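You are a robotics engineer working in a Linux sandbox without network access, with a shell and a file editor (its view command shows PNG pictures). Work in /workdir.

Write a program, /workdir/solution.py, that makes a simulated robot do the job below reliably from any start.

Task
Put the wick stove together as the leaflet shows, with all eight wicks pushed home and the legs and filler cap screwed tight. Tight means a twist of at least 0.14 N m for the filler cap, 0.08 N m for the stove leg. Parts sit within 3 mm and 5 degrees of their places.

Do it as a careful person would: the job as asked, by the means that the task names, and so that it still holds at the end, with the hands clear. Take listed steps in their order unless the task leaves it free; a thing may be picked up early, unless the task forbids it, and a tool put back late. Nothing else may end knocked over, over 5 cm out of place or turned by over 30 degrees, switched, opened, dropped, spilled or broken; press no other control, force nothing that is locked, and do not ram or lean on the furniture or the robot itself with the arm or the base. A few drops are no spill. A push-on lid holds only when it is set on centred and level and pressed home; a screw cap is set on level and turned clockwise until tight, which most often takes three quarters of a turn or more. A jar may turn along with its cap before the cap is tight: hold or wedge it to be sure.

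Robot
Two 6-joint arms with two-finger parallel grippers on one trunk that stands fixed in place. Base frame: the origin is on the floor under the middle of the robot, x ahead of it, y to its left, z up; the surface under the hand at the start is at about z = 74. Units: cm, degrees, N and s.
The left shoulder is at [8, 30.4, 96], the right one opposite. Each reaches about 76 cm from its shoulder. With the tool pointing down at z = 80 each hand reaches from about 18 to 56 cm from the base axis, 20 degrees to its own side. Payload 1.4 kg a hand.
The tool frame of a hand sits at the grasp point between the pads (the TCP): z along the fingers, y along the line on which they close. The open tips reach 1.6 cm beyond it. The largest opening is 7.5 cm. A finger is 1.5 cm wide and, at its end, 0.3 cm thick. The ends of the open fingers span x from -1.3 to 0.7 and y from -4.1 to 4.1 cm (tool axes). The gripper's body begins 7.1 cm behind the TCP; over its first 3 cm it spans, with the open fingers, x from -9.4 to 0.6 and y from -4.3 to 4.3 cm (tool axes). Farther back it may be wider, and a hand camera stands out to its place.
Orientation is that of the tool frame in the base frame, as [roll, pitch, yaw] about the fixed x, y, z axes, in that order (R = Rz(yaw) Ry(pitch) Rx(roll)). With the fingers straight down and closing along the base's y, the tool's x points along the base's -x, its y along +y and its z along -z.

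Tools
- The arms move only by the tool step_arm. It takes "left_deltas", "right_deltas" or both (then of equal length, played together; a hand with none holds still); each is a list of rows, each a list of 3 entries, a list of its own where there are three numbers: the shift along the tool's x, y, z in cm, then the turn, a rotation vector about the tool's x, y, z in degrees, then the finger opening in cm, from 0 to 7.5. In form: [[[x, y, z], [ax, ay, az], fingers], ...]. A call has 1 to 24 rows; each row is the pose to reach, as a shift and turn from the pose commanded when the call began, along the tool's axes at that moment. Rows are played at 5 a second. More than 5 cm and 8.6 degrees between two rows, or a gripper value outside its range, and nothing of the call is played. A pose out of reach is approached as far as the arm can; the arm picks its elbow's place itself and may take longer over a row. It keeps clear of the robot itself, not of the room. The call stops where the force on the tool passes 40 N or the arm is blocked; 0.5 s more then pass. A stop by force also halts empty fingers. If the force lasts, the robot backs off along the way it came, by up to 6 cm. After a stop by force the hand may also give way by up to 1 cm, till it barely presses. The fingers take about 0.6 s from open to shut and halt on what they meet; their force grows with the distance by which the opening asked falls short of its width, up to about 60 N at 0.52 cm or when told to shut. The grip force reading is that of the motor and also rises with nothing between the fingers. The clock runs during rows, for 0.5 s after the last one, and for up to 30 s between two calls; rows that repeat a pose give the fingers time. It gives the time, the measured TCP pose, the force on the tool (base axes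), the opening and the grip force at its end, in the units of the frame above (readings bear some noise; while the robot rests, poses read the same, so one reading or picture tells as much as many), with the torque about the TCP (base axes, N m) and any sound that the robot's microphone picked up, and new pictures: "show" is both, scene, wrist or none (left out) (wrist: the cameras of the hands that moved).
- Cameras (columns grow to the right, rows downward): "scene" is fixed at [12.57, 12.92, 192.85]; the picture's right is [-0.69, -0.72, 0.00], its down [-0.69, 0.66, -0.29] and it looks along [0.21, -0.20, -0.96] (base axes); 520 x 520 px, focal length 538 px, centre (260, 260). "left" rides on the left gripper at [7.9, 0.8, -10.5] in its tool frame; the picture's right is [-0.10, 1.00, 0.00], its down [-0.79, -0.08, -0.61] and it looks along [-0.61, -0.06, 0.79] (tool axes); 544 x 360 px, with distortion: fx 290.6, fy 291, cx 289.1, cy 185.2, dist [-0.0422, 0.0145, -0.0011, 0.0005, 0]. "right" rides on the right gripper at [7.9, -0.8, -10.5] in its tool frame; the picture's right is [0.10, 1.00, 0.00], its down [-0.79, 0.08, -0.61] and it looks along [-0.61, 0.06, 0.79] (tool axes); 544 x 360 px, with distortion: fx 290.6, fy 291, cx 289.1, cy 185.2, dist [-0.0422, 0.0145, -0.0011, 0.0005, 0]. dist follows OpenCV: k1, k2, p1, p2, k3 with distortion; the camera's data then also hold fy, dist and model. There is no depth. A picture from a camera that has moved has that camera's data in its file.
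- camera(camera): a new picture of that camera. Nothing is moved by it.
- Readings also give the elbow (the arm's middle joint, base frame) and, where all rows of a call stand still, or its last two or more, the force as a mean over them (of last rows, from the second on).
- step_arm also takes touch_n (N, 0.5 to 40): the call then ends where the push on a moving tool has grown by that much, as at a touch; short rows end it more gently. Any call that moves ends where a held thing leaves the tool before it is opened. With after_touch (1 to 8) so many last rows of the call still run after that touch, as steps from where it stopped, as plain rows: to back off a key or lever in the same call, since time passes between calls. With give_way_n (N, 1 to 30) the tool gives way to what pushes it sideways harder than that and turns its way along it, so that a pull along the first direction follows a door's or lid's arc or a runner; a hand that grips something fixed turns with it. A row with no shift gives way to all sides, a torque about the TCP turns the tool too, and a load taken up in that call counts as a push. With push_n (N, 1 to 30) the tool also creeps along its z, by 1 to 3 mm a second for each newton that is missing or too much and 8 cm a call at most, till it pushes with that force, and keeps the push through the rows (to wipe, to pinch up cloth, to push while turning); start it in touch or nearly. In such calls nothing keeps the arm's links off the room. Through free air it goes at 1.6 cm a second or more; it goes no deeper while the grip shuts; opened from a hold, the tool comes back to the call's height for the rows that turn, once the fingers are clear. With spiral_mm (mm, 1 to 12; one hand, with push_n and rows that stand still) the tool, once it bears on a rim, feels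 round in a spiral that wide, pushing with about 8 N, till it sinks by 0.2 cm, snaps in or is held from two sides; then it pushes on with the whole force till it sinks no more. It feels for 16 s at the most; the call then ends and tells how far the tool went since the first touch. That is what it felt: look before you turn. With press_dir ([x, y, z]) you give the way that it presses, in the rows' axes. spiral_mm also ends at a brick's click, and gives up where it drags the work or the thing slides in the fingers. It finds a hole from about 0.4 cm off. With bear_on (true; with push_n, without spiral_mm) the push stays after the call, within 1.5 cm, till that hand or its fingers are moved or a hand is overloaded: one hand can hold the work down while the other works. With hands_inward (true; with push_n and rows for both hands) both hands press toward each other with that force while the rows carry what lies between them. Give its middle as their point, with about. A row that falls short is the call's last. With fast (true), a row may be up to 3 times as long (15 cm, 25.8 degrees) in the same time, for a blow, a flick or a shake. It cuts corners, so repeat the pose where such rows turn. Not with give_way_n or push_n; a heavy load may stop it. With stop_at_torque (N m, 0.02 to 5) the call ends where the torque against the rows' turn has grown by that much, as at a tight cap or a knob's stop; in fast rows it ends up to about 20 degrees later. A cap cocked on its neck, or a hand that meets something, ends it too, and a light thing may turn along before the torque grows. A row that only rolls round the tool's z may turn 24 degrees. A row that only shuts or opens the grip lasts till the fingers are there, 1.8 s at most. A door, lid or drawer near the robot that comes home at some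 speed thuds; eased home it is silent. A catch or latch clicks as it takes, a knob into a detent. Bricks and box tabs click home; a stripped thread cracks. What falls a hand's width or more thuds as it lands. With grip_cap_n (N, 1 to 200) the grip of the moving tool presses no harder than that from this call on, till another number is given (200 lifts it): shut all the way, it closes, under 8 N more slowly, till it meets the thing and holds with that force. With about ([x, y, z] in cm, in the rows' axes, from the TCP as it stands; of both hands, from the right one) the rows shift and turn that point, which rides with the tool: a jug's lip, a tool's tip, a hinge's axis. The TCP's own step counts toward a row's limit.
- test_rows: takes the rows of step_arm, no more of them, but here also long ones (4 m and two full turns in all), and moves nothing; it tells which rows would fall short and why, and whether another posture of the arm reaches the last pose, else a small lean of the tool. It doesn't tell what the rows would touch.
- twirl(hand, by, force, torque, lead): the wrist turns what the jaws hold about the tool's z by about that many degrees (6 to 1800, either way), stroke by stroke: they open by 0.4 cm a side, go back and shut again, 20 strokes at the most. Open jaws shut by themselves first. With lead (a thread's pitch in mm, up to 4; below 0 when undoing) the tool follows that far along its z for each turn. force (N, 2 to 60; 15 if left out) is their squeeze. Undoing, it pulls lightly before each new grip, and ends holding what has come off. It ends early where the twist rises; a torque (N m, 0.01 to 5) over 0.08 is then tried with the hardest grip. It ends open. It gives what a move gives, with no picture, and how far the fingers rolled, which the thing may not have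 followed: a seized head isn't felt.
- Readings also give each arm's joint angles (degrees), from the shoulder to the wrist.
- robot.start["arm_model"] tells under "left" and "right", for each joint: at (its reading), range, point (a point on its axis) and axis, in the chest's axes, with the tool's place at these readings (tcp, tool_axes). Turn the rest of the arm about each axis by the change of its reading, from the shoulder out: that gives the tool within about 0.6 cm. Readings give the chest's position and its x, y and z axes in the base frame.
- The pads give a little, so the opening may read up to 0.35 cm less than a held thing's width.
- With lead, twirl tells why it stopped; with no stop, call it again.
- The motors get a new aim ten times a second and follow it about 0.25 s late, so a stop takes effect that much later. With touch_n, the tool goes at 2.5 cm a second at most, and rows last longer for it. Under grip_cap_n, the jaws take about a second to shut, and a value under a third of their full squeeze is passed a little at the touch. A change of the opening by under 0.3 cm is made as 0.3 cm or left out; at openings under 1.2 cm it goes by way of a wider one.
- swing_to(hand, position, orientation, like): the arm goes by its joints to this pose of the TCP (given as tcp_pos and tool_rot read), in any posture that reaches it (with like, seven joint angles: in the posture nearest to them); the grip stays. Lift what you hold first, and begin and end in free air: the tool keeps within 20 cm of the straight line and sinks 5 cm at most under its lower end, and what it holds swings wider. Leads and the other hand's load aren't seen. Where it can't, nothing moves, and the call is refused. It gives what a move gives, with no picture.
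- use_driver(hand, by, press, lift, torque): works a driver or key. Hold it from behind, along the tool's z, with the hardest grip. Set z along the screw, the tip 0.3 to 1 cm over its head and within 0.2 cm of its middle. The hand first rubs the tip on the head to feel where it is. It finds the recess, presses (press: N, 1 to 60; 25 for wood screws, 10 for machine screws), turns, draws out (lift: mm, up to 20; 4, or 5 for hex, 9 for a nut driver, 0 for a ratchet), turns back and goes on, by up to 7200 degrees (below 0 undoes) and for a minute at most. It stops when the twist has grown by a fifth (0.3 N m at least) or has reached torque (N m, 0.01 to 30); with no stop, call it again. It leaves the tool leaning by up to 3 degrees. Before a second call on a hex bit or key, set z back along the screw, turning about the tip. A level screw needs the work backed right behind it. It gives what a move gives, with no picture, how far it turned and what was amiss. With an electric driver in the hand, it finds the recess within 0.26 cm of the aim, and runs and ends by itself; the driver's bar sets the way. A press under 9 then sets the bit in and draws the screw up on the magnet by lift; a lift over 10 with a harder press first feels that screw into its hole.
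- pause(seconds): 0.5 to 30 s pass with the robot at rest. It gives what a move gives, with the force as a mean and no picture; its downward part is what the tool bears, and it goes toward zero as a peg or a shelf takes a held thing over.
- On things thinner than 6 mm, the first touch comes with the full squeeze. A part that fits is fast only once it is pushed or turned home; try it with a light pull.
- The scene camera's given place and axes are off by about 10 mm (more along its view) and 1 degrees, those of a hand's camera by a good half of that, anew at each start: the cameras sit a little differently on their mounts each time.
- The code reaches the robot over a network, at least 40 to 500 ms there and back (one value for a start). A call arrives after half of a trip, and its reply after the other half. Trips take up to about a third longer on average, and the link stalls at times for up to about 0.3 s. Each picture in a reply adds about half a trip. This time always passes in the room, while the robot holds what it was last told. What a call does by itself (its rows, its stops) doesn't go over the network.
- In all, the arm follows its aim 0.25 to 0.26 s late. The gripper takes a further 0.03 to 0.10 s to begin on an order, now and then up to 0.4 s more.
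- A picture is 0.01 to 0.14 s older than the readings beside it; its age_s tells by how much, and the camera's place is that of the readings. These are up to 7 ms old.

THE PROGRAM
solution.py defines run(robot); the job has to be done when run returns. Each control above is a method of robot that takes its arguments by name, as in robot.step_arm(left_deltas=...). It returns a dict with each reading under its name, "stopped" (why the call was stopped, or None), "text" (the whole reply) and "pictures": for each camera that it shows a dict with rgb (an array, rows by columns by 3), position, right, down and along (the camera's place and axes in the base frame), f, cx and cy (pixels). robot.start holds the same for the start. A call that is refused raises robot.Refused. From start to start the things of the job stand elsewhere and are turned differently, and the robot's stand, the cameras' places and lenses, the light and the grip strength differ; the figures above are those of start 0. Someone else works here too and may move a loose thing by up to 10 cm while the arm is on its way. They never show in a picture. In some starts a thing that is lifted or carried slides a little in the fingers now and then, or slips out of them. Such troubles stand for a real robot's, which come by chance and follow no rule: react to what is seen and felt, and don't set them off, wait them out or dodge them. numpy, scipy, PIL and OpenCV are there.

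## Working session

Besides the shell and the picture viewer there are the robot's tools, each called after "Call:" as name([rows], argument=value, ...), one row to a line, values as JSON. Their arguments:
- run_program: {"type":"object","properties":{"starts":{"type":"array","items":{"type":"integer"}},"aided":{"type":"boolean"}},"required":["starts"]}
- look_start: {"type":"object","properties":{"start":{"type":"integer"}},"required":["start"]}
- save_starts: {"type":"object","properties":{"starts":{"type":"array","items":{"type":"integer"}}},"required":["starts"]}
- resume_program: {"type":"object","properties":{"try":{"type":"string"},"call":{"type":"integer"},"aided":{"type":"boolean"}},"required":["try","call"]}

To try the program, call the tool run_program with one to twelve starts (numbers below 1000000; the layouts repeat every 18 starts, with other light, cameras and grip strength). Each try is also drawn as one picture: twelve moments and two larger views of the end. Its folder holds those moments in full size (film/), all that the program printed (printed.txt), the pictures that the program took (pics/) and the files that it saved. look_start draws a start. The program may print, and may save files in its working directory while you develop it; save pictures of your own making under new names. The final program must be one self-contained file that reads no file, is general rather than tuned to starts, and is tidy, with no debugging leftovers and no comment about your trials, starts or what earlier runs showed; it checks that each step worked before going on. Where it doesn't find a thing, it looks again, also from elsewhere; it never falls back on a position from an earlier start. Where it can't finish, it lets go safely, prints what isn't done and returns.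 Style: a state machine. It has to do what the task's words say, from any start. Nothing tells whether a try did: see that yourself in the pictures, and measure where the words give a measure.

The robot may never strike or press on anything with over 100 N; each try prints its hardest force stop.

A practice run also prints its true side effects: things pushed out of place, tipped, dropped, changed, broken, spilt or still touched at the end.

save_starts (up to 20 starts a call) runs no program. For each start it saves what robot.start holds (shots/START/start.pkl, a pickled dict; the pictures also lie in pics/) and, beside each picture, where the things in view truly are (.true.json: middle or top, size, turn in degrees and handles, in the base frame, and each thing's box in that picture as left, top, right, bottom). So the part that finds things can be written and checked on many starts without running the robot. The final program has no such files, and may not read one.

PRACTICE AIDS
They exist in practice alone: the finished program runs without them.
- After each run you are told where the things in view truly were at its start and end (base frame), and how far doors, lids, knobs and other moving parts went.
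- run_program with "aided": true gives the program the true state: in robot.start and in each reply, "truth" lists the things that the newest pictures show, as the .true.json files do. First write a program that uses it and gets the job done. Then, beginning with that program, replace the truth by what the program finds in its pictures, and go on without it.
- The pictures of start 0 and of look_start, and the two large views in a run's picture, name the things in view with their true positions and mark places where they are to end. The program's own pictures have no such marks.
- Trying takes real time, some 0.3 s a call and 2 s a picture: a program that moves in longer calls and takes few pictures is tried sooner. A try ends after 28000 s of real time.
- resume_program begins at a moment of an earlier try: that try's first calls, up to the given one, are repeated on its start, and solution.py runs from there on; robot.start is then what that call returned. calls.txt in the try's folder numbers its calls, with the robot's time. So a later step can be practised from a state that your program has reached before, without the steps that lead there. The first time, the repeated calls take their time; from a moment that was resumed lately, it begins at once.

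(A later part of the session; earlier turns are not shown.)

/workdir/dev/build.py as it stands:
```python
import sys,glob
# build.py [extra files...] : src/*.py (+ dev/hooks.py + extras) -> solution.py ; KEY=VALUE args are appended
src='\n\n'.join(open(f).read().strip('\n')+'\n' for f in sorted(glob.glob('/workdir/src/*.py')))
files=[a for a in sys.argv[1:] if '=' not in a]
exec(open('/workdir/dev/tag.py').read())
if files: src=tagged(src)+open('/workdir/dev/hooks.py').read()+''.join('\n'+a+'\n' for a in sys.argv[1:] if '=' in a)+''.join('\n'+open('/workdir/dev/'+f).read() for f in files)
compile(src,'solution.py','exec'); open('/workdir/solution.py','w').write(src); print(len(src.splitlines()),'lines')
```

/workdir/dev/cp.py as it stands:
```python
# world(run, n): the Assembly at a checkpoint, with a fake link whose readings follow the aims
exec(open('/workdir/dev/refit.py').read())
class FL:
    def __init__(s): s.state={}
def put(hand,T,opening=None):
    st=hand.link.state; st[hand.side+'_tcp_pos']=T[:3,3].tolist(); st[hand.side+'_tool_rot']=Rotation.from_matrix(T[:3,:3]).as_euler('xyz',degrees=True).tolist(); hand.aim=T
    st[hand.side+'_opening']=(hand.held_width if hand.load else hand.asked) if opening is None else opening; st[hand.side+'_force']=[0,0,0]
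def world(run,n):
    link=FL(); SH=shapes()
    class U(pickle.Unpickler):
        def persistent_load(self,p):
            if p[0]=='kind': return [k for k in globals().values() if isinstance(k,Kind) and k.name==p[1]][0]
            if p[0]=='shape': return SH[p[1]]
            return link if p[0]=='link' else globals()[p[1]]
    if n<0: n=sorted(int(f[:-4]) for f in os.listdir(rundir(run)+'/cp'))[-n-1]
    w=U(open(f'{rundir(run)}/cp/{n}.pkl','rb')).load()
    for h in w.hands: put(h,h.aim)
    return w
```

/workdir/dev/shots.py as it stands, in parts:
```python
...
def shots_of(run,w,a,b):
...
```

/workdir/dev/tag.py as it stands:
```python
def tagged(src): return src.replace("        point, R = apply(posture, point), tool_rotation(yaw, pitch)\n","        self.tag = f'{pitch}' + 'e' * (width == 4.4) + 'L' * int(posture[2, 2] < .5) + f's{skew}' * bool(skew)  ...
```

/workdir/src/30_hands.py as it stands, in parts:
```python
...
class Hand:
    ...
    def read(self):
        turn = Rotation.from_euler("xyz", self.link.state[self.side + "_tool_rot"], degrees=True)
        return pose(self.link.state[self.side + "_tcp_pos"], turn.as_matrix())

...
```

```bash
cd /workdir && cat src/20_vision.py; grep -nE "TROUBLE|CANDID|BEARS" runs/028_start6/log.txt | cut -c1-200 | head -30; ls runs/028_start6/cp
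```

```text
# ---------------------------------------------------------------------------------------------
# Shapes and their edges in a picture
# ---------------------------------------------------------------------------------------------

# Materials. At an edge, the one listed first tells which change of colour to look for.
# Cast iron shows light where it faces up, and dark elsewhere.
(FINGER, HOLE, COTTON, RED, GREEN, BRASS, PAPER, LIP, BORE, INSIDE, LIT, IRON, MESH, SHEET, STEEL, WOOD,
 NOTHING, CAST) = range(18)
CONTRAST = {FINGER: (-0.5, -0.5, -0.5), HOLE: (-0.6, -0.4, 0.0), (COTTON, WOOD): (-0.7, -0.2, 1.5),
            RED: (0.6, -1.0, 0.0), GREEN: (-1.0, 0.9, 0.0), BRASS: (0.45, 0.35, -1.0),
            PAPER: (0.3, 0.3, 0.3), LIP: (0.4, 0.4, 0.4), INSIDE: (-0.4, -0.4, -0.2),
            LIT: (0.6, -1.8, 1.3), IRON: (-0.5, -0.5, 0.0), MESH: (-0.4, -0.4, -0.2),
            WOOD: (1.0, -0.3, -0.7), (GREEN, BRASS): (-1.0, 0.5, 0.5), (LIT, IRON): (0.4, 0.4, 0.4),
            (COTTON, GREEN): (1.0, -0.9, 0.3), (COTTON, BRASS): (-0.45, -0.35, 1.0)}
BRIGHT_LINE = (0.0, 0.0, 0.0, 1.0)

# Colours, as ranges of log(red / green), log(blue / green) and log(brightness) against the table's.
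COLOURS = {COTTON: ((0.045, 0.21), (-0.15, 0.14), (-0.45, 2)), LIP: ((0.04, 0.17), (-0.09, 0.16), (-0.6, 2)),
           LIT: ((0.04, 0.18), (0.015, 0.17), (-0.8, 0.45)), IRON: ((0.035, 0.19), (0.0, 0.18), (-3, -0.2)),
           BRASS: ((0.1, 0.6), (-2, -0.55), (-3, 2)), RED: ((0.55, 3), (-0.6, 0.2), (-3, 2)),
           GREEN: ((-2, -0.2), (-0.45, 0.05), (-3, 2)), WOOD: ((0.17, 0.45), (-0.48, -0.16), (-3, 2))}
COMMON_TINTS = np.array([(0, 0), (0.28, -0.29), (0.09, 0.07)])  # table, wood and grey
TABLE_TINT = np.array([-0.08, -0.07])


def contrast_table():
    table = np.zeros((NOTHING + 1, NOTHING + 1, 4), np.float32)
    for a, b in itertools.combinations(range(NOTHING + 1), 2):
        table[a, b, :3] = CONTRAST.get((a, b), CONTRAST.get(a, 0.0))
        table[b, a] = -table[a, b]
    return table


EDGE_CONTRAST = contrast_table()


class Shape:
    """Turned surfaces with axes along z, and flat faces, each of some material."""

    def __init__(self, step=0.3):
        self.step = step
        self.cones = np.zeros((0, 8))
        self.triangles = np.zeros((0, 3, 3))
        self.triangle_material = np.zeros(0, int)
        self.creases = np.zeros((0, 6))
        self.glints = np.zeros((0, 6))

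    def circle(self, radius, z, at=(0, 0)):
        count = int(np.clip(2 * np.pi * radius / self.step, 14, 100))
        a = np.arange(count) * 360.0 / count
        return np.stack([at[0] + radius * cosd(a), at[1] + radius * sind(a), z + 0 * a,
                         -sind(a), cosd(a), 0 * a], 1)

    def bead(self, radius, z):
        """Adds a rolled rim, which shows as a bright line."""
        self.glints = np.vstack([self.glints, self.circle(radius, z)])
        return self

    def turned(self, profile, material, at=(0, 0), inner=None, creased=True):
        """Adds the surface of a profile of (radius, z), listed from the foot up and inwards."""
        for (r0, z0), (r1, z1) in zip(profile, profile[1:]):
            z1 += 1e-3 * (z0 == z1)
            row = [at[0], at[1], r0, z0, r1, z1, material, material if inner is None else inner]
            self.cones = np.vstack([self.cones, row])
        self.creases = np.vstack([self.creases] + [self.circle(r, z, at) for r, z in profile if r and creased])
        return self

    def face(self, corners, material):
        """Adds a flat face; all of it must be in sight from its first corner."""
        P = np.array(corners, float)
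        fan = [[P[0], P[i], P[i + 1]] for i in range(1, len(P) - 1)]
        self.triangles = np.concatenate([self.triangles, fan])
        self.triangle_material = np.r_[self.triangle_material, [material] * len(fan)]
        for a, b in zip(P, np.roll(P, -1, 0)):
            count = int(np.clip(round(norm(b - a) / self.step), 1, 40))
            share = (np.arange(count)[:, None] + 0.5) / count
            line = np.c_[a + share * (b - a), np.tile(unit(b - a), (count, 1))]
            self.creases = np.vstack([self.creases, line])
        self.creases = self.creases[np.unique(self.creases[:, :3].round(3), axis=0, return_index=True)[1]]
        return self

    def loft(self, sections, material):
        """Adds the solid that joins cross-sections with equally many corners."""
        self.face(sections[0], material).face(sections[-1], material)
        for A, B in zip(sections, sections[1:]):
            for i in range(len(A)):
                self.face([A[i - 1], A[i], B[i], B[i - 1]], material)
        return self

    def box(self, low, high, material, T=np.eye(4)):
        plan = [(low[0], low[1]), (high[0], low[1]), (high[0], high[1]), (low[0], high[1])]
        return self.loft([apply(T, [(x, y, z) for x, y in plan]) for z in (low[2], high[2])], material)

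    def cast(self, eye, rays, up):
        """Distance to, and material of, what each ray meets first."""
        depths, materials = [np.full((len(rays), 1), 1e6)], [np.full((len(rays), 1), NOTHING)]
        if len(self.cones):
            cx, cy, r0, z0, r1, z1, outer, inner = self.cones.T
            slope = (r1 - r0) / (z1 - z0)
            ox, oy, r = eye[0] - cx, eye[1] - cy, r0 + slope * (eye[2] - z0)
            dx, dy, dz = rays[:, :1], rays[:, 1:2], rays[:, 2:]
            a = dx * dx + dy * dy - (slope * dz) ** 2
            b = ox * dx + oy * dy - r * slope * dz
            square = b * b - a * (ox * ox + oy * oy - r * r)
            root = np.sqrt(np.maximum(square, 0))
            for sign, material in ((-1, outer), (1, inner)):
                t = (sign * root - b) / a
                z = eye[2] + t * dz
                depths.append(np.where((square > 0) & (t > 0) & ((z - z0) * (z - z1) <= 0), t, np.inf))
                materials.append(np.broadcast_to(material.astype(int), t.shape))
        if len(self.triangles):
            V = self.triangles - eye
            normals = np.cross(V, np.roll(V, -1, 1))
            volume = (V[:, 0] * normals[:, 1]).sum(1)
            sides = np.einsum("rk,tek->ert", rays, normals * np.sign(volume)[:, None, None])
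            depths.append(np.where(sides.min(0) >= 0, np.abs(volume) / (sides.sum(0) + 1e-12), np.inf))
            shade = np.where(np.abs(unit(normals.sum(1)) @ up) > 0.7, LIT, IRON)
            material = np.where(self.triangle_material == CAST, shade, self.triangle_material)
            materials.append(np.broadcast_to(material, depths[-1].shape))
        depths, materials = np.hstack(depths), np.hstack(materials)
        first = np.arange(len(rays)), depths.argmin(1)
        return depths[first], materials[first]

    def outline(self, eye):
        """Points and directions of all glints, all creases and the turned surfaces' flanks."""
        lines = [self.glints, self.creases]
        for cx, cy, r0, z0, r1, z1, _, _ in self.cones:
            count = int(abs(z1 - z0) / self.step)
            slope = (r1 - r0) / (z1 - z0)
            cosine = (r0 + slope * (eye[2] - z0)) / np.hypot(eye[0] - cx, eye[1] - cy)
            if count == 0 or abs(cosine) >= 1:
                continue
            share = (np.arange(count)[:, None] + 0.5) / count
            for sign in (-1, 1):
                a = heading(eye - (cx, cy, 0)) + sign * np.degrees(np.arccos(cosine))
                foot, top = polar(r0, a, z0), polar(r1, a, z1)
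                lines.append(np.c_[(cx, cy, 0) + foot + share * (top - foot),
                                   np.tile(unit(top - foot), (count, 1))])
        lines = np.vstack(lines)
        return lines[:, :3], lines[:, 3:]


class Body:
    """A shape at a pose."""

    def __init__(self, shape, T):
        self.shape, self.T = shape, T

    @property
    def place(self):
        return self.T[:3, 3]

    def cast(self, eye, rays):
        return self.shape.cast(apply(inverse(self.T), eye), rays @ self.T[:3, :3], self.T[2, :3])


class Shot:
    """A picture, the pose T of its camera, and the robot's own parts that show in it."""

    def __init__(self, picture, T, fingers):
        self.focal = np.array([picture["f"], picture.get("fy", picture["f"])], float)
        self.centre = np.array([picture["cx"], picture["cy"]], float)
        self.lens = np.array(picture.get("dist", np.zeros(5)), float)
        self.size = np.array(np.shape(picture["rgb"])[1::-1])
        self.T = T
        self.fingers = [(f.shape, inverse(self.T) @ f.T) for f in fingers]
        self.take_in(cv2.GaussianBlur(np.asarray(picture["rgb"], np.float32), (0, 0), 0.7))

    def take_in(self, rgb):
        light = cv2.GaussianBlur(rgb.mean(2), (0, 0), 4)[..., None] + 40
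        self.slopes = [cv2.Sobel(rgb, cv2.CV_32F, *d) * 20 / light for d in ((1, 0), (0, 1))]
        self.relief = rgb.min(2) * 100 / light[..., 0]
        self.rgb, self.tints, self.maps = rgb, balanced_tints(rgb), {}

    @property
    def eye(self):
        return self.T[:3, 3]

    def from_pose(self, T, fingers=None):
        """The same picture with its camera at another pose."""
        shot = copy.copy(self)
        shot.T = T
        if fingers is not None:
            shot.fingers = [(f.shape, inverse(T) @ f.T) for f in fingers]
        return shot

    def own_parts(self):
        return [Body(shape, self.T @ T) for shape, T in self.fingers]

    def project(self, X):
        Y = apply(inverse(self.T), X)
        depth = np.maximum(Y[..., 2], 0.1)
        x, y = Y[..., 0] / depth, Y[..., 1] / depth
        k1, k2, p1, p2, _ = self.lens
        r2 = x * x + y * y
        gain = 1 + k1 * r2 + k2 * r2 * r2
        bent = np.stack([x * gain + 2 * p1 * x * y + p2 * (r2 + 2 * x * x),
                         y * gain + 2 * p2 * x * y + p1 * (r2 + 2 * y * y)], -1)
        return bent * self.focal + self.centre

    def rays(self, pixels):
        flat = (np.asarray(pixels, float).reshape(-1, 1, 2) - self.centre) / self.focal
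        flat = cv2.undistortPoints(flat, np.eye(3), self.lens)[:, 0] if len(flat) else flat[:, 0]
        return unit(np.c_[flat, np.ones(len(flat))]) @ self.T[:3, :3].T

    def shows(self, pixels, margin=3):
        return ((pixels > margin) & (pixels < self.size - 1 - margin)).all(-1)

    def likeness(self, material):
        """How far each pixel has the material's colour, from 0 to 1."""
        if material not in self.maps:
            low, high = np.array(COLOURS[material], np.float32).T
            inside = np.minimum(self.tints - low, high - self.tints) / np.float32((0.04, 0.04, 0.2))
            self.maps[material] = np.clip(0.5 + inside.min(2), 0, 1)
        return self.maps[material]

    def beside_fingers(self):
        """1 for the pixels that do not show the camera's own gripper."""
        if FINGER not in self.maps:
            pixels = np.stack(np.meshgrid(*(np.arange(2, n, 4) for n in self.size)), -1)
            own = cast_all(self.own_parts(), self.eye, self.rays(pixels))[1] != NOTHING
            free = 1 - grown(own.reshape(pixels.shape[:2]).astype(np.float32), 3)
            self.maps[FINGER] = cv2.resize(free, self.size, interpolation=cv2.INTER_NEAREST)
        return self.maps[FINGER]

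    def without_cloth(self):
        """The same picture with a blue checked cloth painted over, but not the larger faces that lie on it."""
        red, blue, light = np.moveaxis(self.tints, 2, 0)
        cloth = grown(cv2.medianBlur(np.uint8((blue > 0.22) & (red < 0.03)), 5), 33)
        plain = np.uint8(np.hypot(*map(norm, self.slopes)) < 5)
        _, patches, sizes, middles = cv2.connectedComponentsWithStats(plain, connectivity=4)
        rays = self.rays(middles)
        stretch = rays @ self.T[:3, 2] / np.maximum(-rays[:, 2], 0.1)
        areas = sizes[:, cv2.CC_STAT_AREA] * ((self.eye[2] - TABLE) / self.focal[0]) ** 2 * stretch ** 3
        kept = grown(plain * (areas > 2.8)[patches], 5) | (blue < -0.2) | (blue < 0.2) & (light < -0.6)
        table = self.rgb.reshape(-1, 3)[np.abs(self.tints).sum(2).argmin()]
        shot = copy.copy(self)
        shot.take_in(np.where((cloth > kept)[..., None], table, self.rgb))
        return shot

    def edge_strength(self, pixels, normals, contrast):
        """How well the picture at pixels [edge, trial] shows each edge's change of colour."""
        sx, sy = (sample(s, pixels) for s in self.slopes)
        across = sx * normals[:, None, :1] + sy * normals[:, None, 1:]
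        known = np.abs(contrast).sum(1)[:, None] > 0
        strength = np.where(known, (across * contrast[:, None, :3]).sum(-1), 0.6 * norm(across))
        glint = contrast[:, 3] > 0
        if glint.any():
            a, b, c = (sample(self.relief, pixels[glint] + d * normals[glint, None]) for d in (-2, 0, 2))
            strength[glint] = b - 0.5 * (a + c) - 0.25 * np.abs(a - c)
        return strength


def balanced_tints(rgb):
    """The colours of a picture, freed of the camera's cast and gain."""
    logs = np.log(rgb + 8)
    tints = np.stack([logs[..., 0] - logs[..., 1], logs[..., 2] - logs[..., 1], logs.mean(2)], 2)
    some = tints[::8, ::8].reshape(-1, 3)
    casts = TABLE_TINT + np.array(list(itertools.product(np.arange(-0.06, 0.061, 0.015), repeat=2)))
    near = np.stack([np.exp(-(cdist(casts + tint, some[:, :2]) / 0.025) ** 2) for tint in COMMON_TINTS])
    best = np.sqrt(near.mean(2)).sum(0).argmax()
    weights = near[:2, best].sum(0) + 1e-6
    return tints - np.float32([*casts[best], np.average(some[:, 2], weights=weights)])


def stated_camera(picture):
    U, _, Vt = np.linalg.svd(np.stack([picture["right"], picture["down"], picture["along"]], 1))
    return pose(picture["position"], U @ Vt)


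def sample(image, pixels):
    """Image values at pixels [n, m, 2]; 0 outside the image."""
    pixels = np.clip(pixels, -9, 9999).astype(np.float32)
    return cv2.remap(image, pixels[..., 0], pixels[..., 1], cv2.INTER_LINEAR)


def grown(image, size):
    return cv2.dilate(image, np.ones((size, size), np.uint8))


def cast_all(bodies, eye, rays):
    depths, materials = (np.array(v) for v in zip(*[b.cast(eye, rays) for b in bodies]))
    first = depths.argmin(0), np.arange(len(rays))
    return depths[first], materials[first]


class Edges:
    """The points at which some bodies should show an edge in a shot."""

    def __init__(self, shot, bodies, others=()):
        self.shot = shot
        scene = [*bodies, *others, *shot.own_parts()]
        outlines = [(b.T, *b.shape.outline(apply(inverse(b.T), shot.eye))) for b in bodies]
        X = np.vstack([apply(T, points) for T, points, _ in outlines])
        along = np.vstack([directions @ T[:3, :3].T for T, _, directions in outlines])
        glint = np.concatenate([np.arange(len(o[1])) < len(b.shape.glints) for b, o in zip(bodies, outlines)])
        keep = shot.shows(shot.project(X))
        X, along, glint = X[keep], along[keep], glint[keep]
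        keep = cast_all(scene, shot.eye, unit(X - shot.eye))[0] > norm(X - shot.eye) - 0.06
        X, along, glint = X[keep], along[keep], glint[keep]
        pixels = shot.project(X)
        normals = unit((shot.project(X + 0.01 * along) - pixels)[:, ::-1] * (1, -1))
        probes = pixels + np.array([-1.6, -0.1, 0.1, 1.6])[:, None, None] * normals
        m = cast_all(scene, shot.eye, shot.rays(probes))[1].reshape(4, -1)
        keep = (m[0] == m[1]) & (m[2] == m[3]) & (m[1] != m[2]) | glint
        if shot.fingers:
            keep &= m.min(0) != FINGER
        self.X, self.normals, self.sides = X[keep], normals[keep], m[1:3].T[keep]
        self.contrast = np.where(glint[:, None], BRIGHT_LINE, EDGE_CONTRAST[m[2], m[1]])[keep]

    def __len__(self):
        return len(self.X)

    def thinned(self, count):
        keep = np.unique(np.linspace(0, len(self) - 1, min(count, len(self))).astype(int))
        self.X, self.normals, self.sides, self.contrast = (
            values[keep] for values in (self.X, self.normals, self.sides, self.contrast))
        return self

    def scores(self, pixels):
        """Mean clipped edge strength for trial places pixels [edge, trial]."""
        return np.clip(self.shot.edge_strength(pixels, self.normals, self.contrast), -10, 25).mean(0)

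    def colour_scores(self, pixels, material, likeness):
        """How far the material's colour lies on its side of the outline, and only there."""
        side = np.diff((self.sides == material).astype(int))[:, 0]
        step = 1.8 * (side[:, None] * self.normals)[side != 0, None]
        if len(step) == 0:
            return np.zeros(pixels.shape[1])
        inner, outer = (sample(likeness, pixels[side != 0] + d) for d in (step, -1.5 * step))
        return (inner - outer).mean(0)

    def best_shift(self, reach):
        """The shift of the whole outline in the picture that matches best."""
        steps = np.arange(-reach, reach + 1, 2.0 if reach > 12 else 1.0)
        shifts = np.stack(np.meshgrid(steps, steps), -1).reshape(-1, 2)
        few = copy.copy(self).thinned(120)
        scores = few.scores(self.shot.project(few.X)[:, None] + shifts)
        return shifts[np.argmax(scores * (1 - 0.1 * (norm(shifts) / reach) ** 2))]

    def search(self, pixels, reach):
        """The strongest edge near each of the pixels along its normal: place and strength."""
        steps = np.arange(-reach - 0.5, reach + 0.51, 0.5)
        trials = pixels[:, None] + steps[:, None] * self.normals[:, None]
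        strength = self.shot.edge_strength(trials, self.normals, self.contrast)
        i = np.clip((strength * np.exp(-0.5 * (steps / reach) ** 2)).argmax(1), 1, len(steps) - 2)
        a, b, c = (strength[np.arange(len(i)), i + k] for k in (-1, 0, 1))
        offset = steps[i] + 0.5 * np.clip(0.5 * (a - c) / np.minimum(a - 2 * b + c, -1e-6), -1, 1)
        return pixels + offset[:, None] * self.normals, b


class Fit:
    """The outcome of a fit: the motion that it made, and how well the edges then agree."""

    def __init__(self, motion, agreement, points):
        self.motion, self.agreement, self.points = motion, agreement, points

    def good(self, agreement=0.5, points=15):
        return self.agreement >= agreement and self.points >= points


def fit(shots, bodies, spread, others=(), frame=None, jump=0, reaches=(5, 3.5, 2.5, 2, 2)):
    """Moves the bodies together till their edges lie on those in the shots.

    spread: how far they may be off, as three shifts along and three turns about frame's axes.
    jump: how far off they may be in all or each of the pictures, in pixels, if more than the first reach.
    """
    frame = pose(bodies[0].place) if frame is None else frame
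    start = [b.T for b in bodies]
    spread, x = np.asarray(spread, float), np.zeros(6)
    jumps = dict(zip(shots, np.broadcast_to(jump, len(shots))))
    motion, agreement, count = np.eye(4), 0.0, 0
    for turn, reach in enumerate(reaches):
        if turn in (0, 1, 3):
            sets = [e for e in (Edges(s, bodies, others) for s in shots) if len(e) >= 4]
            local = [apply(inverse(motion @ frame), e.X) for e in sets]
        if not sets:
            return Fit(motion, 0.0, 0)
        targets, clear = [], []
        for e, P in zip(sets, local):
            shift = e.best_shift(jumps[e.shot]) if jumps[e.shot] and turn == 0 else 0.0
            found, strength = e.search(e.shot.project(apply(motion @ frame, P)) + shift, reach)
            targets.append(found)
            clear.append(np.clip((strength - 2) / 10, 0, 1))
        clear = np.concatenate(clear)
        weights = clear * np.concatenate([np.full(len(e), min(1.0, 60 / len(e))) for e in sets])
        for inner in range(4):
            F = motion @ frame
            rows, errors = [], []
            for e, P, found in zip(sets, local, targets):
                X = apply(F, P)
                pixels = e.shot.project(X)
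                pull = np.stack([((e.shot.project(X + 0.01 * axis) - pixels) * e.normals).sum(1) / 0.01
                                 for axis in F[:3, :3].T], 1)
                rows.append(np.c_[pull, np.radians(np.cross(P, pull))])
                errors.append(((found - pixels) * e.normals).sum(1))
            J, errors = np.vstack(rows), np.concatenate(errors)
            tolerance = max(0.8, reach / 4) + (np.max(jump) if turn == inner == 0 else 0)
            w = weights / (1 + (errors / tolerance) ** 2) / 0.7 ** 2
            x += np.linalg.solve(J.T @ (J * w[:, None]) + np.diag(spread ** -2),
                                 J.T @ (w * errors) - x / spread ** 2)
            motion = frame @ pose(x[:3], from_rotvec(x[3:])) @ inverse(frame)
        for b, T in zip(bodies, start):
            b.T = motion @ T
        count, share = len(errors), np.concatenate([np.full(len(e), min(1.0, 40 / len(e))) for e in sets])
        agreement = float(np.average((np.abs(errors) < 1.2) & (clear > 0.25 * clear.max()), weights=share))
    return Fit(motion, agreement, count)


def match(shots, bodies, spread, enough=0.7, tries=5, frame=None, jump=0, **options):
    """Fits from several starting poses within the spread and keeps the best outcome."""
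    frame = pose(bodies[0].place) if frame is None else frame
    start, best = [b.T for b in bodies], Fit(np.eye(4), -1.0, 0)
    chance = np.random.default_rng(1)
    for scatter, leap in [(0, 1), (0, 0.3)] + [(1, 1)] * (tries - 1):
        x = chance.uniform(-1, 1, 6) * spread * scatter
        nudge = frame @ pose(x[:3], from_rotvec(x[3:])) @ inverse(frame)
        for b, T in zip(bodies, start):
            b.T = nudge @ T
        outcome = fit(shots, bodies, spread, frame=nudge @ frame, jump=np.multiply(jump, leap), **options)
        if outcome.agreement > best.agreement:
            best = Fit(outcome.motion @ nudge, outcome.agreement, outcome.points)
        if best.agreement >= enough:
            break
    for b, T in zip(bodies, start):
        b.T = best.motion @ T
    return best


SCAN_STEP, SCAN_TILE, FARTHEST = 0.3, 20, 65.0


def grid(low, high):
    x, y = (np.arange(a, b, SCAN_STEP) for a, b in zip(low[:2], high[:2]))
    return np.stack(np.meshgrid(x, y, [TABLE], indexing="ij"), -1)[:, :, 0]


class Cover:
    """What hides places from a camera: all within the outlines of some things, and what lies behind others."""

    def __init__(self, outlined, blocks):
        self.hulls, self.blocks = [apply(thing.T, thing.kind.hull) for thing in outlined], blocks

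    def free(self, shot):
        """1 for the pixels that show neither the gripper nor one of the outlined things."""
        free = shot.beside_fingers().copy()
        for points in self.hulls:
            points = points[apply(inverse(shot.T), points)[:, 2] > 2]
            if len(points) > 2:
                corners = cv2.convexHull(np.clip(shot.project(points), -3000, 3000).astype(np.int32))
                cv2.fillConvexPoly(free, corners, 0)
                cv2.polylines(free, [corners], True, 0, 5)
        return free

    def sight(self, shot, points, free=None):
        """How well each of a grid of points can be made out, from 0 to 1."""
        free = self.free(shot) if free is None else free
        pixels, distance = shot.project(points), norm(points - shot.eye)
        clear = (sample(free, pixels) > 0.5) & shot.shows(pixels, 10) & (distance < FARTHEST)
        for block in self.blocks:
            back = inverse(block.T)
            clear[clear] = ~block.kind.solid.hides(apply(back, shot.eye), apply(back, points[clear]))
        return clear * np.minimum(1, 32 / distance) ** 2


class Sketch:
    """What is looked for in a search: a shape in some postures, a point on it and its colour there."""

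    def __init__(self, shape, mark, colour, least, turns=(0,), posture=np.eye(4)):
        self.shape, self.mark, self.colour, self.least = shape, np.array(mark, float), colour, least
        self.postures = [pose(R=rot_z(a)) @ posture for a in turns]

    def scan(self, shot, likeness, posture, places, wanted):
        """How well a shot shows the sketch at those of a grid of places that are wanted."""
        scores = np.zeros(places.shape[:2], np.float32)
        bare = shot.from_pose(shot.T, ())
        for i, j in itertools.product(*(range(0, n, SCAN_TILE) for n in places.shape[:2])):
            part = np.s_[i:i + SCAN_TILE, j:j + SCAN_TILE]
            if wanted[part].any():
                spots = places[part][wanted[part]]
                edges = Edges(bare, [Body(self.shape, shifted(posture, spots.mean(0)))]).thinned(40)
                if len(edges) >= 8:
                    pixels = shot.project(edges.X[:, None] + (spots - spots.mean(0)))
                    sharp = np.clip(edges.scores(pixels) / 12, 0, 1)
                    fitting = sharp if self.colour is None else edges.colour_scores(pixels, self.colour, likeness)
                    scores[part][wanted[part]] = np.sqrt(sharp * np.maximum(fitting, 0))
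        return grown(scores, 5)

    def evidence(self, shots, places, cover):
        """How well the shots together show each posture at each of the places, from 0 to 1."""
        total, count = np.zeros((len(self.postures), *places.shape[:2])), np.zeros(places.shape[:2])
        marks = places + apply(self.postures[0], self.mark)
        for shot in shots:
            free = cover.free(shot)
            sight = cover.sight(shot, marks, free)
            likeness = free if self.colour is None else free * shot.likeness(self.colour)
            wanted = sight * sample(grown(likeness, 3), shot.project(marks)) > 0.1
            total += [sight * self.scan(shot, likeness, posture, places, wanted) for posture in self.postures]
            count += sight
        return np.array([cv2.GaussianBlur(t / (count + 0.5), (0, 0), 1) for t in total])
653:!! TROUBLE the narrow sleeve slipped out of the fingers
680:   CANDIDATE [52.57 -1.8  77.55] 1
690:   BEARS False [55.34 -3.49 77.48] 0 [([55.4, -2.1, 76.6], 90)]
719:   CANDIDATE [53.24 -0.9  90.5 ] 1
729:   BEARS False [50.06 -3.56 89.94] 1 [([55.4, -2.1, 76.6], 90)]
730:   CANDIDATE [52.64 -1.41 77.54] 1
740:   BEARS False [55.46 -2.85 77.64] 1 [([55.4, -2.1, 76.6], 90)]
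770:   CANDIDATE [25.84 13.51 77.49] 0
780:   BEARS False [22.61 14.62 77.4 ] 1 [([55.4, -2.1, 76.6], 90)]
781:!! TROUBLE no narrow sleeve is to be found
811:!! TROUBLE no narrow sleeve is to be found
866:!! TROUBLE no narrow sleeve is to be found
906:   CANDIDATE [40.1  33.61 78.5 ] 0
916:   BEARS False [42.84 33.64 78.43] 0 [([55.4, -2.1, 76.6], 90)]
942:!! TROUBLE no narrow sleeve is to be found
997:!! TROUBLE no narrow sleeve is to be found
1049:!! TROUBLE no narrow sleeve is to be found
1102:!! TROUBLE no narrow sleeve is to be found
131.pkl
164.pkl
196.pkl
229.pkl
264.pkl
301.pkl
331.pkl
360.pkl
390.pkl
398.pkl
468.pkl
507.pkl
547.pkl
56.pkl
593.pkl
633.pkl
674.pkl
714.pkl
```

```bash
cd /workdir && sed -n 640,692p runs/028_start6/log.txt | cut -c1-170; cat > /tmp/v.py <<'E'
exec(open('/workdir/dev/shots.py').read())
w=world('28_6',398); S=shots_of('28_6',w,399,420)
print([s.call for s in S])
ims=[np.uint8(np.clip(s.rgb,0,255)) for s in S[:8]]
while len(ims)%3: ims.append(ims[0]*0)
im=np.vstack([np.hstack(ims[i:i+3]) for i in range(0,len(ims),3)])
cv2.imwrite('/tmp/a.png',im[...,::-1])
E
python3 dev/build.py >/dev/null; python3 /tmp/v.py
```

```text
== checkpoint 390 9 done real 1434s cpu 219s
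-- fetch narrow sleeve 
   PLAN narrow sleeve [54.01 -7.29 75.03] 2s left 40 5.2 4.1 
-- pick_up narrow sleeve 
#391 t829 r 22x 63.4cm 100d > 21.78,-51.75,102.50 F 1,-1,-1 Mz -0.02 o 2.19  
#392 t833 l 12x 36.7cm 1d > 53.29,-7.37,85.15 F -4,4,1 Mz -0.02 o 6.81  
   fit193 narrow sleeve [393] a=0.89 n=80 d=-0.30,-0.04,0.07 r=0.0,0.2,0.0
#394 t836 l 5x 3.3cm 0d > 53.10,-7.58,82.07 F -1,1,0 Mz 0.0 o 6.81  
#395 t838 l 6x 0.0cm 0d > 53.06,-7.61,81.80 F -0,1,-0 Mz -0.02 o 6.81  
#396 t840 l 1x 0.0cm 0d > 53.11,-7.63,81.90 F -3,2,1 Mz -0.03 o 5.1  
#397 t841 l 4x 3.1cm 0d > 53.07,-7.51,84.81 F 4,-4,-1 Mz -0.01 o 5.1  
-- carry narrow sleeve 
#398 t844 l 10x 20.5cm 6d > 52.08,-2.33,93.73 F 1,-1,1 Mz 0.02 o 0.0 STOP stopped in row 5 (left hand): the held thing left the tool; the commanded pose is now the measur
!! TROUBLE the narrow sleeve slipped out of the fingers
-- recover narrow sleeve (array([  7.86, -11.61,  -7.7 ]), 77)
#399 t845 l 1x 0.0cm 0d > 52.08,-2.33,93.74 F 0,-1,-0 Mz 0.0 o 0.0  
#400 t847 l 1x 0.0cm 0d > 52.08,-2.32,93.82 F 2,-1,1 Mz -0.02 o 6.81  
#401 t848 l 3x 4.0cm 0d > 52.10,-2.30,97.77 F -8,5,-4 Mz -0.07 o 6.81  
   fit194 tank [402] a=0.00 n=0 d=0.00,0.00,0.00 r=0.0,0.0,0.0
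#403 t854 r 17x 49.9cm 93d > 33.21,-3.81,94.93 F 1,1,1 Mz -0.03 o 7.47  
   fit195 tank [404] a=0.86 n=539 d=0.02,-0.04,0.08 r=0.1,0.1,-0.5
#405 t861 l 21x 62.1cm 81d > 22.16,51.98,102.65 F -1,-1,-2 Mz 0.04 o 6.81  
#406 t862 r 1x 0.0cm 0d > 33.21,-3.81,94.93 F -1,-1,-0 Mz 0.0 o 1.32  
#408 t868 r 8x 6.0cm 51d > 38.63,-2.37,97.13 F -3,-2,-2 Mz 0.05 o 1.32  
#410 t870 r 4x 10.1cm 10d > 41.77,3.48,89.55 F -3,-4,0 Mz 0.01 o 1.32  
#412 t875 r 14x 13.2cm 89d > 37.44,-8.32,93.40 F 4,3,2 Mz 0.0 o 1.32  
#414 t878 r 7x 12.9cm 37d > 48.85,-11.49,88.38 F -4,-3,-1 Mz -0.01 o 1.32  
   EV narrow sleeve 4 0.17@59,-14 0.16@56,-12 0.16@51,-5 0.15@56,-3 0.6s
   fit196 narrow sleeve [413, 411, 409] a=0.12 n=153 d=-0.00,-0.33,0.00 r=-0.1,-0.2,0.0
   fit197 narrow sleeve [413, 411, 409] a=0.24 n=121 d=2.53,-0.42,0.22 r=-10.1,-18.3,0.7
   fit198 narrow sleeve [413, 411, 415] a=0.36 n=268 d=-0.11,0.26,0.00 r=-0.0,-0.2,-0.0
   fit199 narrow sleeve [413, 411, 415] a=0.40 n=297 d=0.30,0.54,0.16 r=5.0,-1.4,-0.0
   fit200 narrow sleeve [411, 415, 409] a=0.15 n=217 d=-0.38,0.68,-0.02 r=-0.1,-0.1,-0.0
   fit201 narrow sleeve [411, 415, 409] a=0.12 n=141 d=0.20,0.65,-1.08 r=4.0,0.4,0.3
   fit202 narrow sleeve [415, 413, 411] a=0.20 n=246 d=-0.08,-0.45,-0.00 r=-0.2,-0.1,-0.0
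   fit203 narrow sleeve [415, 413, 411] a=0.21 n=265 d=-0.03,-0.52,0.14 r=-4.5,-3.6,0.0
   fit204 narrow sleeve [413, 409, 411] a=0.21 n=303 d=0.07,-0.01,-0.00 r=0.1,0.1,0.0
   fit205 narrow sleeve [413, 409, 411] a=0.22 n=305 d=-0.89,-0.44,-0.04 r=-1.3,10.6,-0.4
   fit206 narrow sleeve [415, 413, 409] a=0.38 n=347 d=-0.01,0.39,0.00 r=0.2,-0.3,-0.0
   fit207 narrow sleeve [415, 413, 409] a=0.37 n=349 d=-0.12,0.07,0.73 r=2.3,-2.0,0.0
   CANDIDATE [52.57 -1.8  77.55] 1
#416 t901 r 19x 10.1cm 119d > 49.38,-1.89,85.39 F -6,-5,-2 Mz 0.04 o 7.5  
   fit208 narrow sleeve [417] a=0.41 n=91 d=1.25,0.12,0.23 r=-0.2,-0.2,-0.0
   fit209 narrow sleeve [417] a=0.44 n=93 d=0.81,0.24,1.10 r=-0.1,-3.5,0.0
#418 t907 r 11x 6.7cm 71d > 50.92,-7.62,88.38 F -0,0,-1 Mz -0.04 o 7.5  
   fit210 narrow sleeve [419] a=0.35 n=104 d=1.29,-2.04,-0.15 r=-0.0,-0.0,0.0
   fit211 narrow sleeve [419] a=0.39 n=109 d=1.73,-1.17,-0.96 r=-0.5,-3.6,0.0
#420 t912 r 7x 3.8cm 38d > 52.01,-5.54,85.58 F -4,-3,-0 Mz 0.06 o 7.5  
   fit212 narrow sleeve [421] a=0.38 n=111 d=0.27,0.21,-0.15 r=-0.0,-0.4,-0.0
   fit213 narrow sleeve [421] a=0.38 n=112 d=0.54,0.33,0.10 r=2.8,-7.9,0.2
   BEARS False [55.34 -3.49 77.48] 0 [([55.4, -2.1, 76.6], 90)]
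#422 t915 r 1x 0.0cm 0d > 52.03,-5.60,85.43 F 4,2,0 Mz 0.02 o 1.29  
#424 t921 r 8x 14.6cm 50d > 48.96,-17.85,92.65 F 4,1,1 Mz 0.02 o 1.29  
[(402, 'right', 119), (404, 'right', 120), (407, 'right', 121), (409, 'right', 122), (411, 'right', 123), (413, 'right', 124), (415, 'right', 125), (417, 'right', 126), (419, 'right', 127)]
```

View /tmp/a.png

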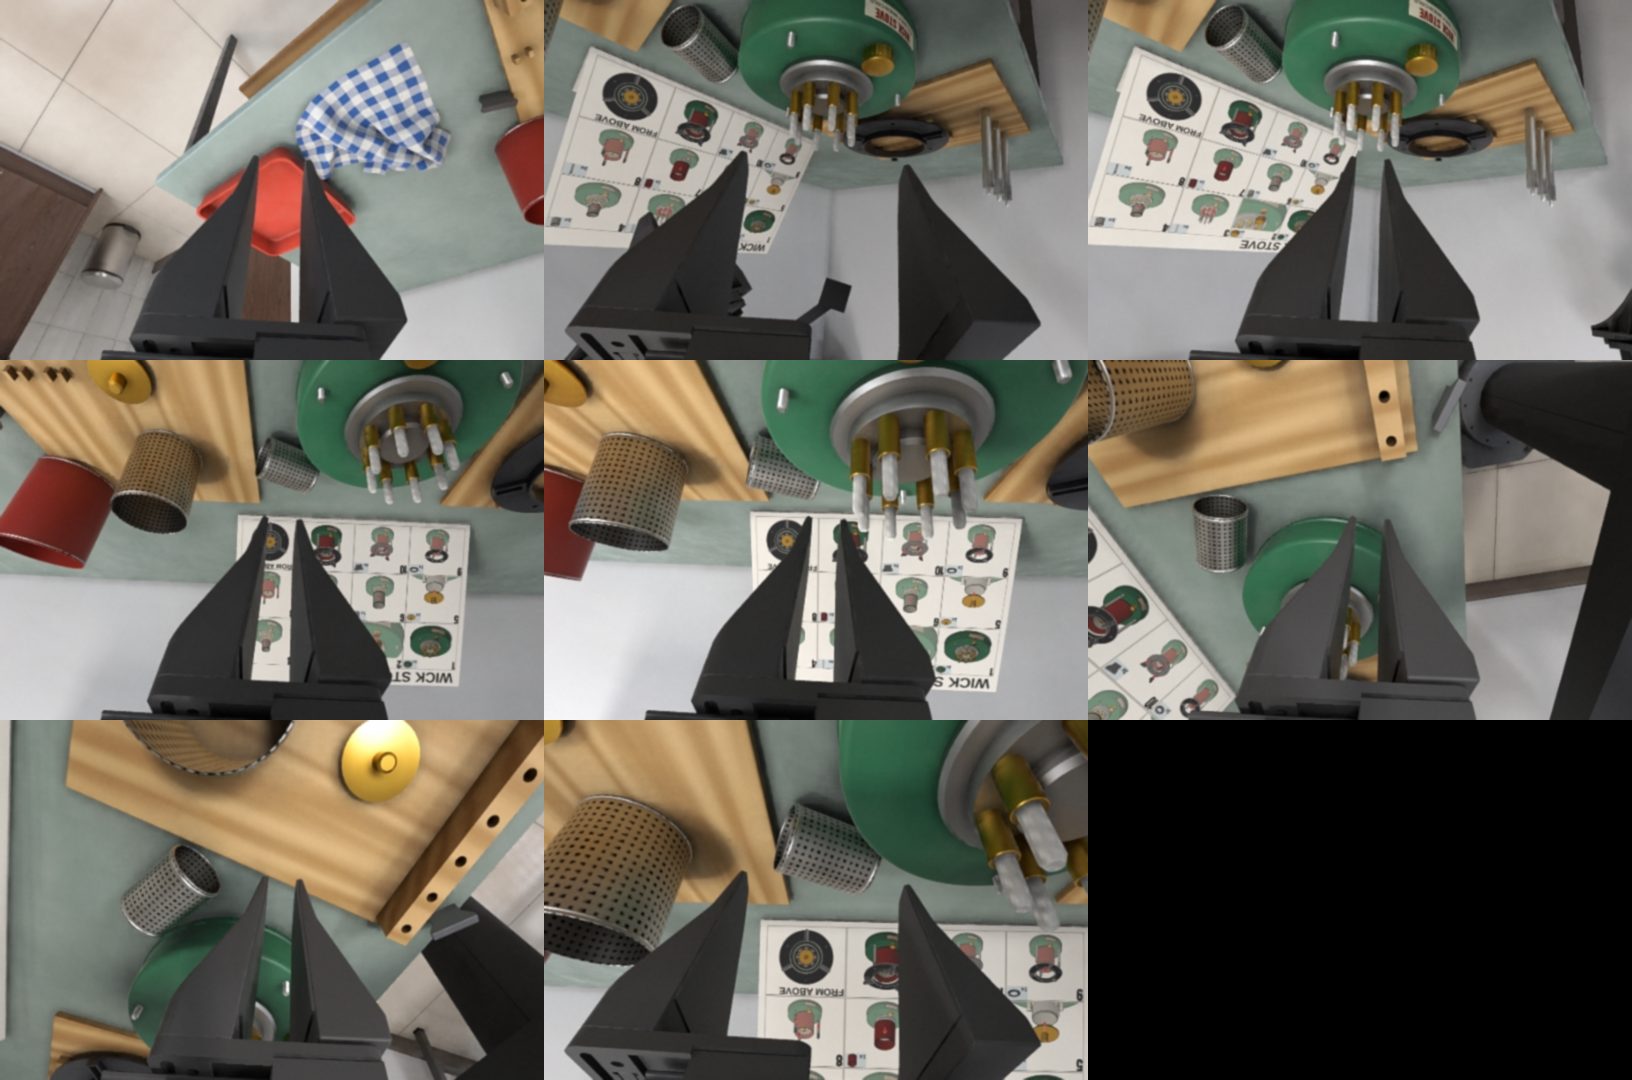

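```bash
cd /workdir && for d in runs/0{18,19,20,21,22,23,24,25,26,27,28}_start*; do [ -f $d/log.txt ] && awk -v d=$d '/^-- /{st=$0} /DROP/{dr=NR} /PLAN/{pl=$0} /held thing left/{ if(NR-dr>4) {split(pl,a,"["); split(a[2],b,"]"); print substr(d,6), st, "from", b[1], "|", $1,$2,$3,$4,$5,$8, substr($0,index($0,"row"),7)} }' $d/log.txt; done | cut -c1-170; cat src/35_room.py
```

```text
019_start0 -- fasten filler cap  from 21.98 47.99 74.02 | #155 t303 l 12x 0.3cm > row 10 
019_start0 -- fasten filler cap  from 21.98 47.99 74.02 | #159 t312 l 12x 0.3cm > row 11 
019_start0 -- fasten filler cap  from 21.98 47.99 74.02 | #163 t319 l 12x 0.3cm > row 5 (
019_start0 -- fasten filler cap  from 21.98 47.99 74.02 | #167 t325 l 12x 0.3cm > row 4 (
021_start1 -- fasten leg  from 38.84 38.5  75.   | #384 t608 l 15x 2.7cm > row 5 (
021_start1 -- fasten leg  from 38.84 38.5  75.   | #388 t614 l 23x 2.2cm > row 8 (
021_start1 -- fasten leg  from 38.84 38.5  75.   | #392 t619 l 15x 1.7cm > row 3 (
021_start5 -- fasten leg  from 32.69 43.21 75.   | #246 t445 l 12x 1.0cm > row 9 (
021_start5 -- fasten leg  from 32.69 43.21 75.   | #250 t451 l 12x 1.0cm > row 3 (
023_start0 -- fetch flame spreader  from  35.26 -23.78  75.02 | #416 t787 r 3x 2.9cm 34.34,-24.07,80.19 row 3 (
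023_start3 -- carry casing  from  55.74 -40.58  75.04 | #526 t793 r 22x 45.2cm 55.93,-33.51,102.78 row 5 (
024_start14 -- pick_up leg  from 31.44 52.8  75.   | #635 t1054 l 5x 4.5cm 30.35,52.47,91.35 row 5 (
024_start9 -- pick_up leg  from 35.19 31.39 75.   | #536 t855 l 5x 4.5cm 34.86,30.76,92.08 row 5 (
027_start0 -- carry pan rest  from  32.74 -45.13  74.05 | #792 t1552 r 24x 47.2cm 35.55,-41.21,98.10 row 9 (
027_start0 -- carry pan rest  from  33.53 -45.19  74.04 | #811 t1616 r 24x 47.5cm 33.68,-44.95,91.36 row 5 (
027_start11 -- insert wick  from  39.92 -16.47  75.22 | #239 t421 l 3x 1.2cm 51.59,8.43,95.38 row 3 (
027_start16 -- release top ring (array([ 0.  ,  0.1 , -0.12]), 0) from 45.03 34.94 76.12 | #777 t1394 l 1x 0.3cm 34.18,4.61,94.24 row 1 (
027_start16 -- pick_up pan rest  from  29.56 -39.98  73.99 | #849 t1523 r 3x 2.9cm 30.33,-39.60,80.68 row 3 (
027_start17 -- insert wick  from 35.28 -3.05 75.   | #164 t294 l 6x 0.1cm 52.13,15.16,96.74 row 6 (
027_start9 -- pick_up pan rest  from  46.95 -48.67  74.04 | #854 t1422 r 3x 3.0cm 46.00,-48.48,79.74 row 3 (
028_start0 -- carry casing  from  54.44 -40.72  74.54 | #472 t942 r 22x 45.5cm 53.17,-36.21,99.80 row 4 (
028_start0 -- pick_up pan rest  from  32.36 -45.1   73.84 | #964 t1966 r 3x 2.9cm 31.33,-44.54,79.56 row 3 (
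028_start5 -- pick_up leg  from 32.95 48.92 75.   | #717 t1412 l 4x 4.5cm 31.65,49.54,91.87 row 4 (
028_start6 -- carry narrow sleeve  from 54.01 -7.29 75.03 | #398 t844 l 10x 20.5cm 52.08,-2.33,93.73 row 5 (
# ---------------------------------------------------------------------------------------------
# Keeping clear of things
# ---------------------------------------------------------------------------------------------

BERTH = 1.5
JOINT_WEIGHTS = np.array([1, 1, 1, 0.6, 0.4, 0.3])  # roughly how many cm a degree moves the hand


def beads(a, b, radius, count, last_radius=None):
    """A row of balls (x, y, z, radius)."""
    return np.linspace([*a, radius], [*b, radius if last_radius is None else last_radius], count)


def finger_balls():
    """Balls that fill the finger on the side of +y, with its pad at y = 0."""
    balls = []
    for z, back, thick in [(1.45, -0.75, 0.3), (1.0, -1.2, 0.38), (0.4, -1.75, 0.5), (-0.3, -2.35, 0.62),
                           (-1.1, -3.1, 0.75), (-2.1, -4.0, 1.15), (-3.3, -5.1, 1.65), (-4.9, -7.6, 2.3)]:
        r = thick / 2
        balls.append(beads((0.55 - r, r, z), (back + r, r, z), r, int(min(5, (0.55 - back) / thick))))
    return np.vstack(balls)


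FINGER_BALLS = finger_balls()
PALM_BALLS = np.vstack(
    [beads((x, -3.8, -7.6), (x, 3.8, -7.6), 1.7, 5) for x in (-0.6, -3.1, -5.6, -8.0)]
    + [beads((-4.4, 0, -10), (-4.4, 0, -16.6), 3.5, 4, 4.0), beads((0, 0, -12), (7, 0, -11.6), 1.0, 5),
       beads((8.5, -0.7, -11.3), (8.5, 0.7, -11.3), 2.0, 2)])


def arm_balls(side, tool, opening):
    """Balls that fill the fingers, the hand and the forearm, in that order."""
    finger = FINGER_BALLS + (0, opening / 2, 0, 0)
    balls = np.vstack([finger, finger * (1, -1, 1, 1), PALM_BALLS])
    balls[:, :3] = apply(tool, balls[:, :3])
    q = backward(side, tool)[0]
    _, elbow, knuckle, wrist = arm_points(side, q)
    motor = wrist + 6.5 * rot_z(MIRROR[side] * q[0]) @ rot_y(q[1] + q[2] + q[3] - 180)[:, 0]
    return np.vstack([balls, beads(wrist, motor, 4.0, 3), beads(knuckle, elbow, 4.8, 7)])


def joint_path(stops):
    """Joint angles in small steps, straight from each of the stops to the next."""
    return [q for a, b in zip(stops, stops[1:])
            for q in np.linspace(a, b, 2 + int(np.abs((b - a) * JOINT_WEIGHTS).max()))]


class Room:
    """All that stands on the table, as far as it is known, and the two hands."""

    def __init__(self, hands):
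        self.hands, self.things = hands, []
        self.chance = np.random.default_rng(0)

    def other(self, hand):
        return next(h for h in self.hands if h is not hand)

    def standing(self, without=()):
        held = [h.load for h in self.hands]
        return [t for t in self.things if t not in held and t not in without]

    def distance(self, points, things, limit=5.0):
        """From each of the points to the nearest of the things or the table, up to a limit."""
        least = np.minimum(points[:, 2] - TABLE, limit)
        for thing in things:
            near = np.flatnonzero(norm(points - thing.place) < thing.kind.solid.extent + limit)
            if len(near):
                distances = thing.kind.solid.distance(apply(inverse(thing.T), points[near]))
                least[near] = np.minimum(least[near], distances)
        return least

    def clearance(self, hand, tools, opening, without=(), load=None, other_arm=True, snug=False):
        """The least gap round an arm at the tool poses; load holds points carried by the tool.

        The hand and forearm need a wider berth than the fingers, unless the fit may be snug.
        """
        balls = np.stack([arm_balls(hand.side, T, opening) for T in tools])
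        balls[:, 2 * len(FINGER_BALLS):, 3] += -0.4 if snug else 0.6
        if load is not None:
            carried = np.stack([np.c_[apply(T, load), np.zeros(len(load))] for T in tools])
            balls = np.concatenate([carried, balls], 1)
        points, radii = balls[..., :3].reshape(-1, 3), balls[..., 3].ravel()
        least = (self.distance(points, self.standing(without), 9.0) - radii).min()
        least = min(least, *(trunk_gap(T) for T in tools))
        if other_arm:
            other = self.other(hand)
            least = min(least, arms_apart(balls, arm_balls(other.side, other.tool, other.opening)) - 2.0)
        return least

    def route(self, hand, goal, patience=0):
        """Tool poses that lead through free air to the goal, or None. With patience, narrow ways are tried too."""
        load = None if hand.load is None else apply(hand.hold, hand.load.kind.hull)
        opening, ends = max(hand.opening, hand.asked), [hand.tool, goal]
        tight = [self.clearance(hand, [T], opening, load=load) for T in ends]
        floor = min(TABLE + 12, *(T[2, 3] - 1 for T in ends))

        def free(stops, share=1.0):
            for q in joint_path(stops)[::2]:
                T = hand.pose_for(q)
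                need = min([BERTH] + [c - 0.15 + 0.2 * gap(T, E)[0] for c, E in zip(tight, ends)])
                if T[2, 3] < floor or self.clearance(hand, [T], opening, load=load) < min(need, share * need):
                    return False
            return True

        for vias in self.detours(hand, *ends):
            stops, leeways = zip(*[hand.joints_for(T) for T in [ends[0], *vias, goal]])
            if min(leeways[1:-1], default=9) > 1 and free(stops):
                break
        else:
            stops = self.explore(stops[0], stops[-1], lambda a, b: free([a, b], 0.6), patience)
        return stops and [hand.pose_for(q) for q in joint_path(stops)[:-1]] + [goal]

    @staticmethod
    def detours(hand, start, goal):
        """Ways over the top, from the plainest on: each a list of poses to pass through."""
        def lifted(T, height, inward):
            for extra in range(0, 20, 3):
                back = polar(-inward - extra, bearing(hand.side, T[:3, 3]), max(0, height - T[2, 3]))
                if backward(hand.side, shifted(T, back))[1] > 6:
                    break
            return shifted(T, back)

        yield []
        lowest, highest = sorted([start[2, 3], goal[2, 3]])
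        for inward in (0, 8):
            for height in np.arange(lowest + 3, max(highest, 108) + 4, 4):
                yield [lifted(start, height, inward), lifted(goal, height, inward)]

    def explore(self, start, goal, free, patience):
        """Grows trees of free moves from two sets of joint angles till they meet. Gives the way, or None."""
        low = np.maximum(np.minimum(start, goal) - 35, JOINT_LOW + 5)
        high = np.minimum(np.maximum(start, goal) + 35, JOINT_HIGH - 5)
        trees = [[[start]], [[goal]]]

        def nearest(tree, q):
            return min(tree, key=lambda branch: norm((branch[-1] - q) * JOINT_WEIGHTS))

        for turn in range(patience):
            aim = self.chance.uniform(low, high)
            branch = nearest(trees[turn % 2], aim)
            q = branch[-1] + (aim - branch[-1]) * self.chance.uniform(0.1, 0.6)
            if free(branch[-1], q):
                trees[turn % 2].append(branch + [q])
                first, last = (nearest(tree, q) for tree in trees)
                if free(first[-1], last[-1]):
                    stops, ahead = [start], first[1:] + last[::-1]
                    while ahead:
                        k = next(k for k in reversed(range(len(ahead))) if k == 0 or free(stops[-1], ahead[k]))
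                        stops, ahead = stops + [ahead[k]], ahead[k + 1:]
                    return stops
        return None

    def travel(self, hand, goal, within=0.3, path=None):
        path = path or self.route(hand, goal, 1200)
        if path is None:
            raise Trouble(f"the {hand.side} hand has no free way")
        hand.glide(path, 3.0 if hand.load else 4.0, within)


def arms_apart(A, B):
    A, B = A.reshape(-1, 4), B.reshape(-1, 4)
    A, B = A[A[:, 3] > 0.3], B[B[:, 3] > 0.3]
    return (cdist(A[:, :3], B[:, :3]) - A[:, 3:] - B[:, 3]).min()
```

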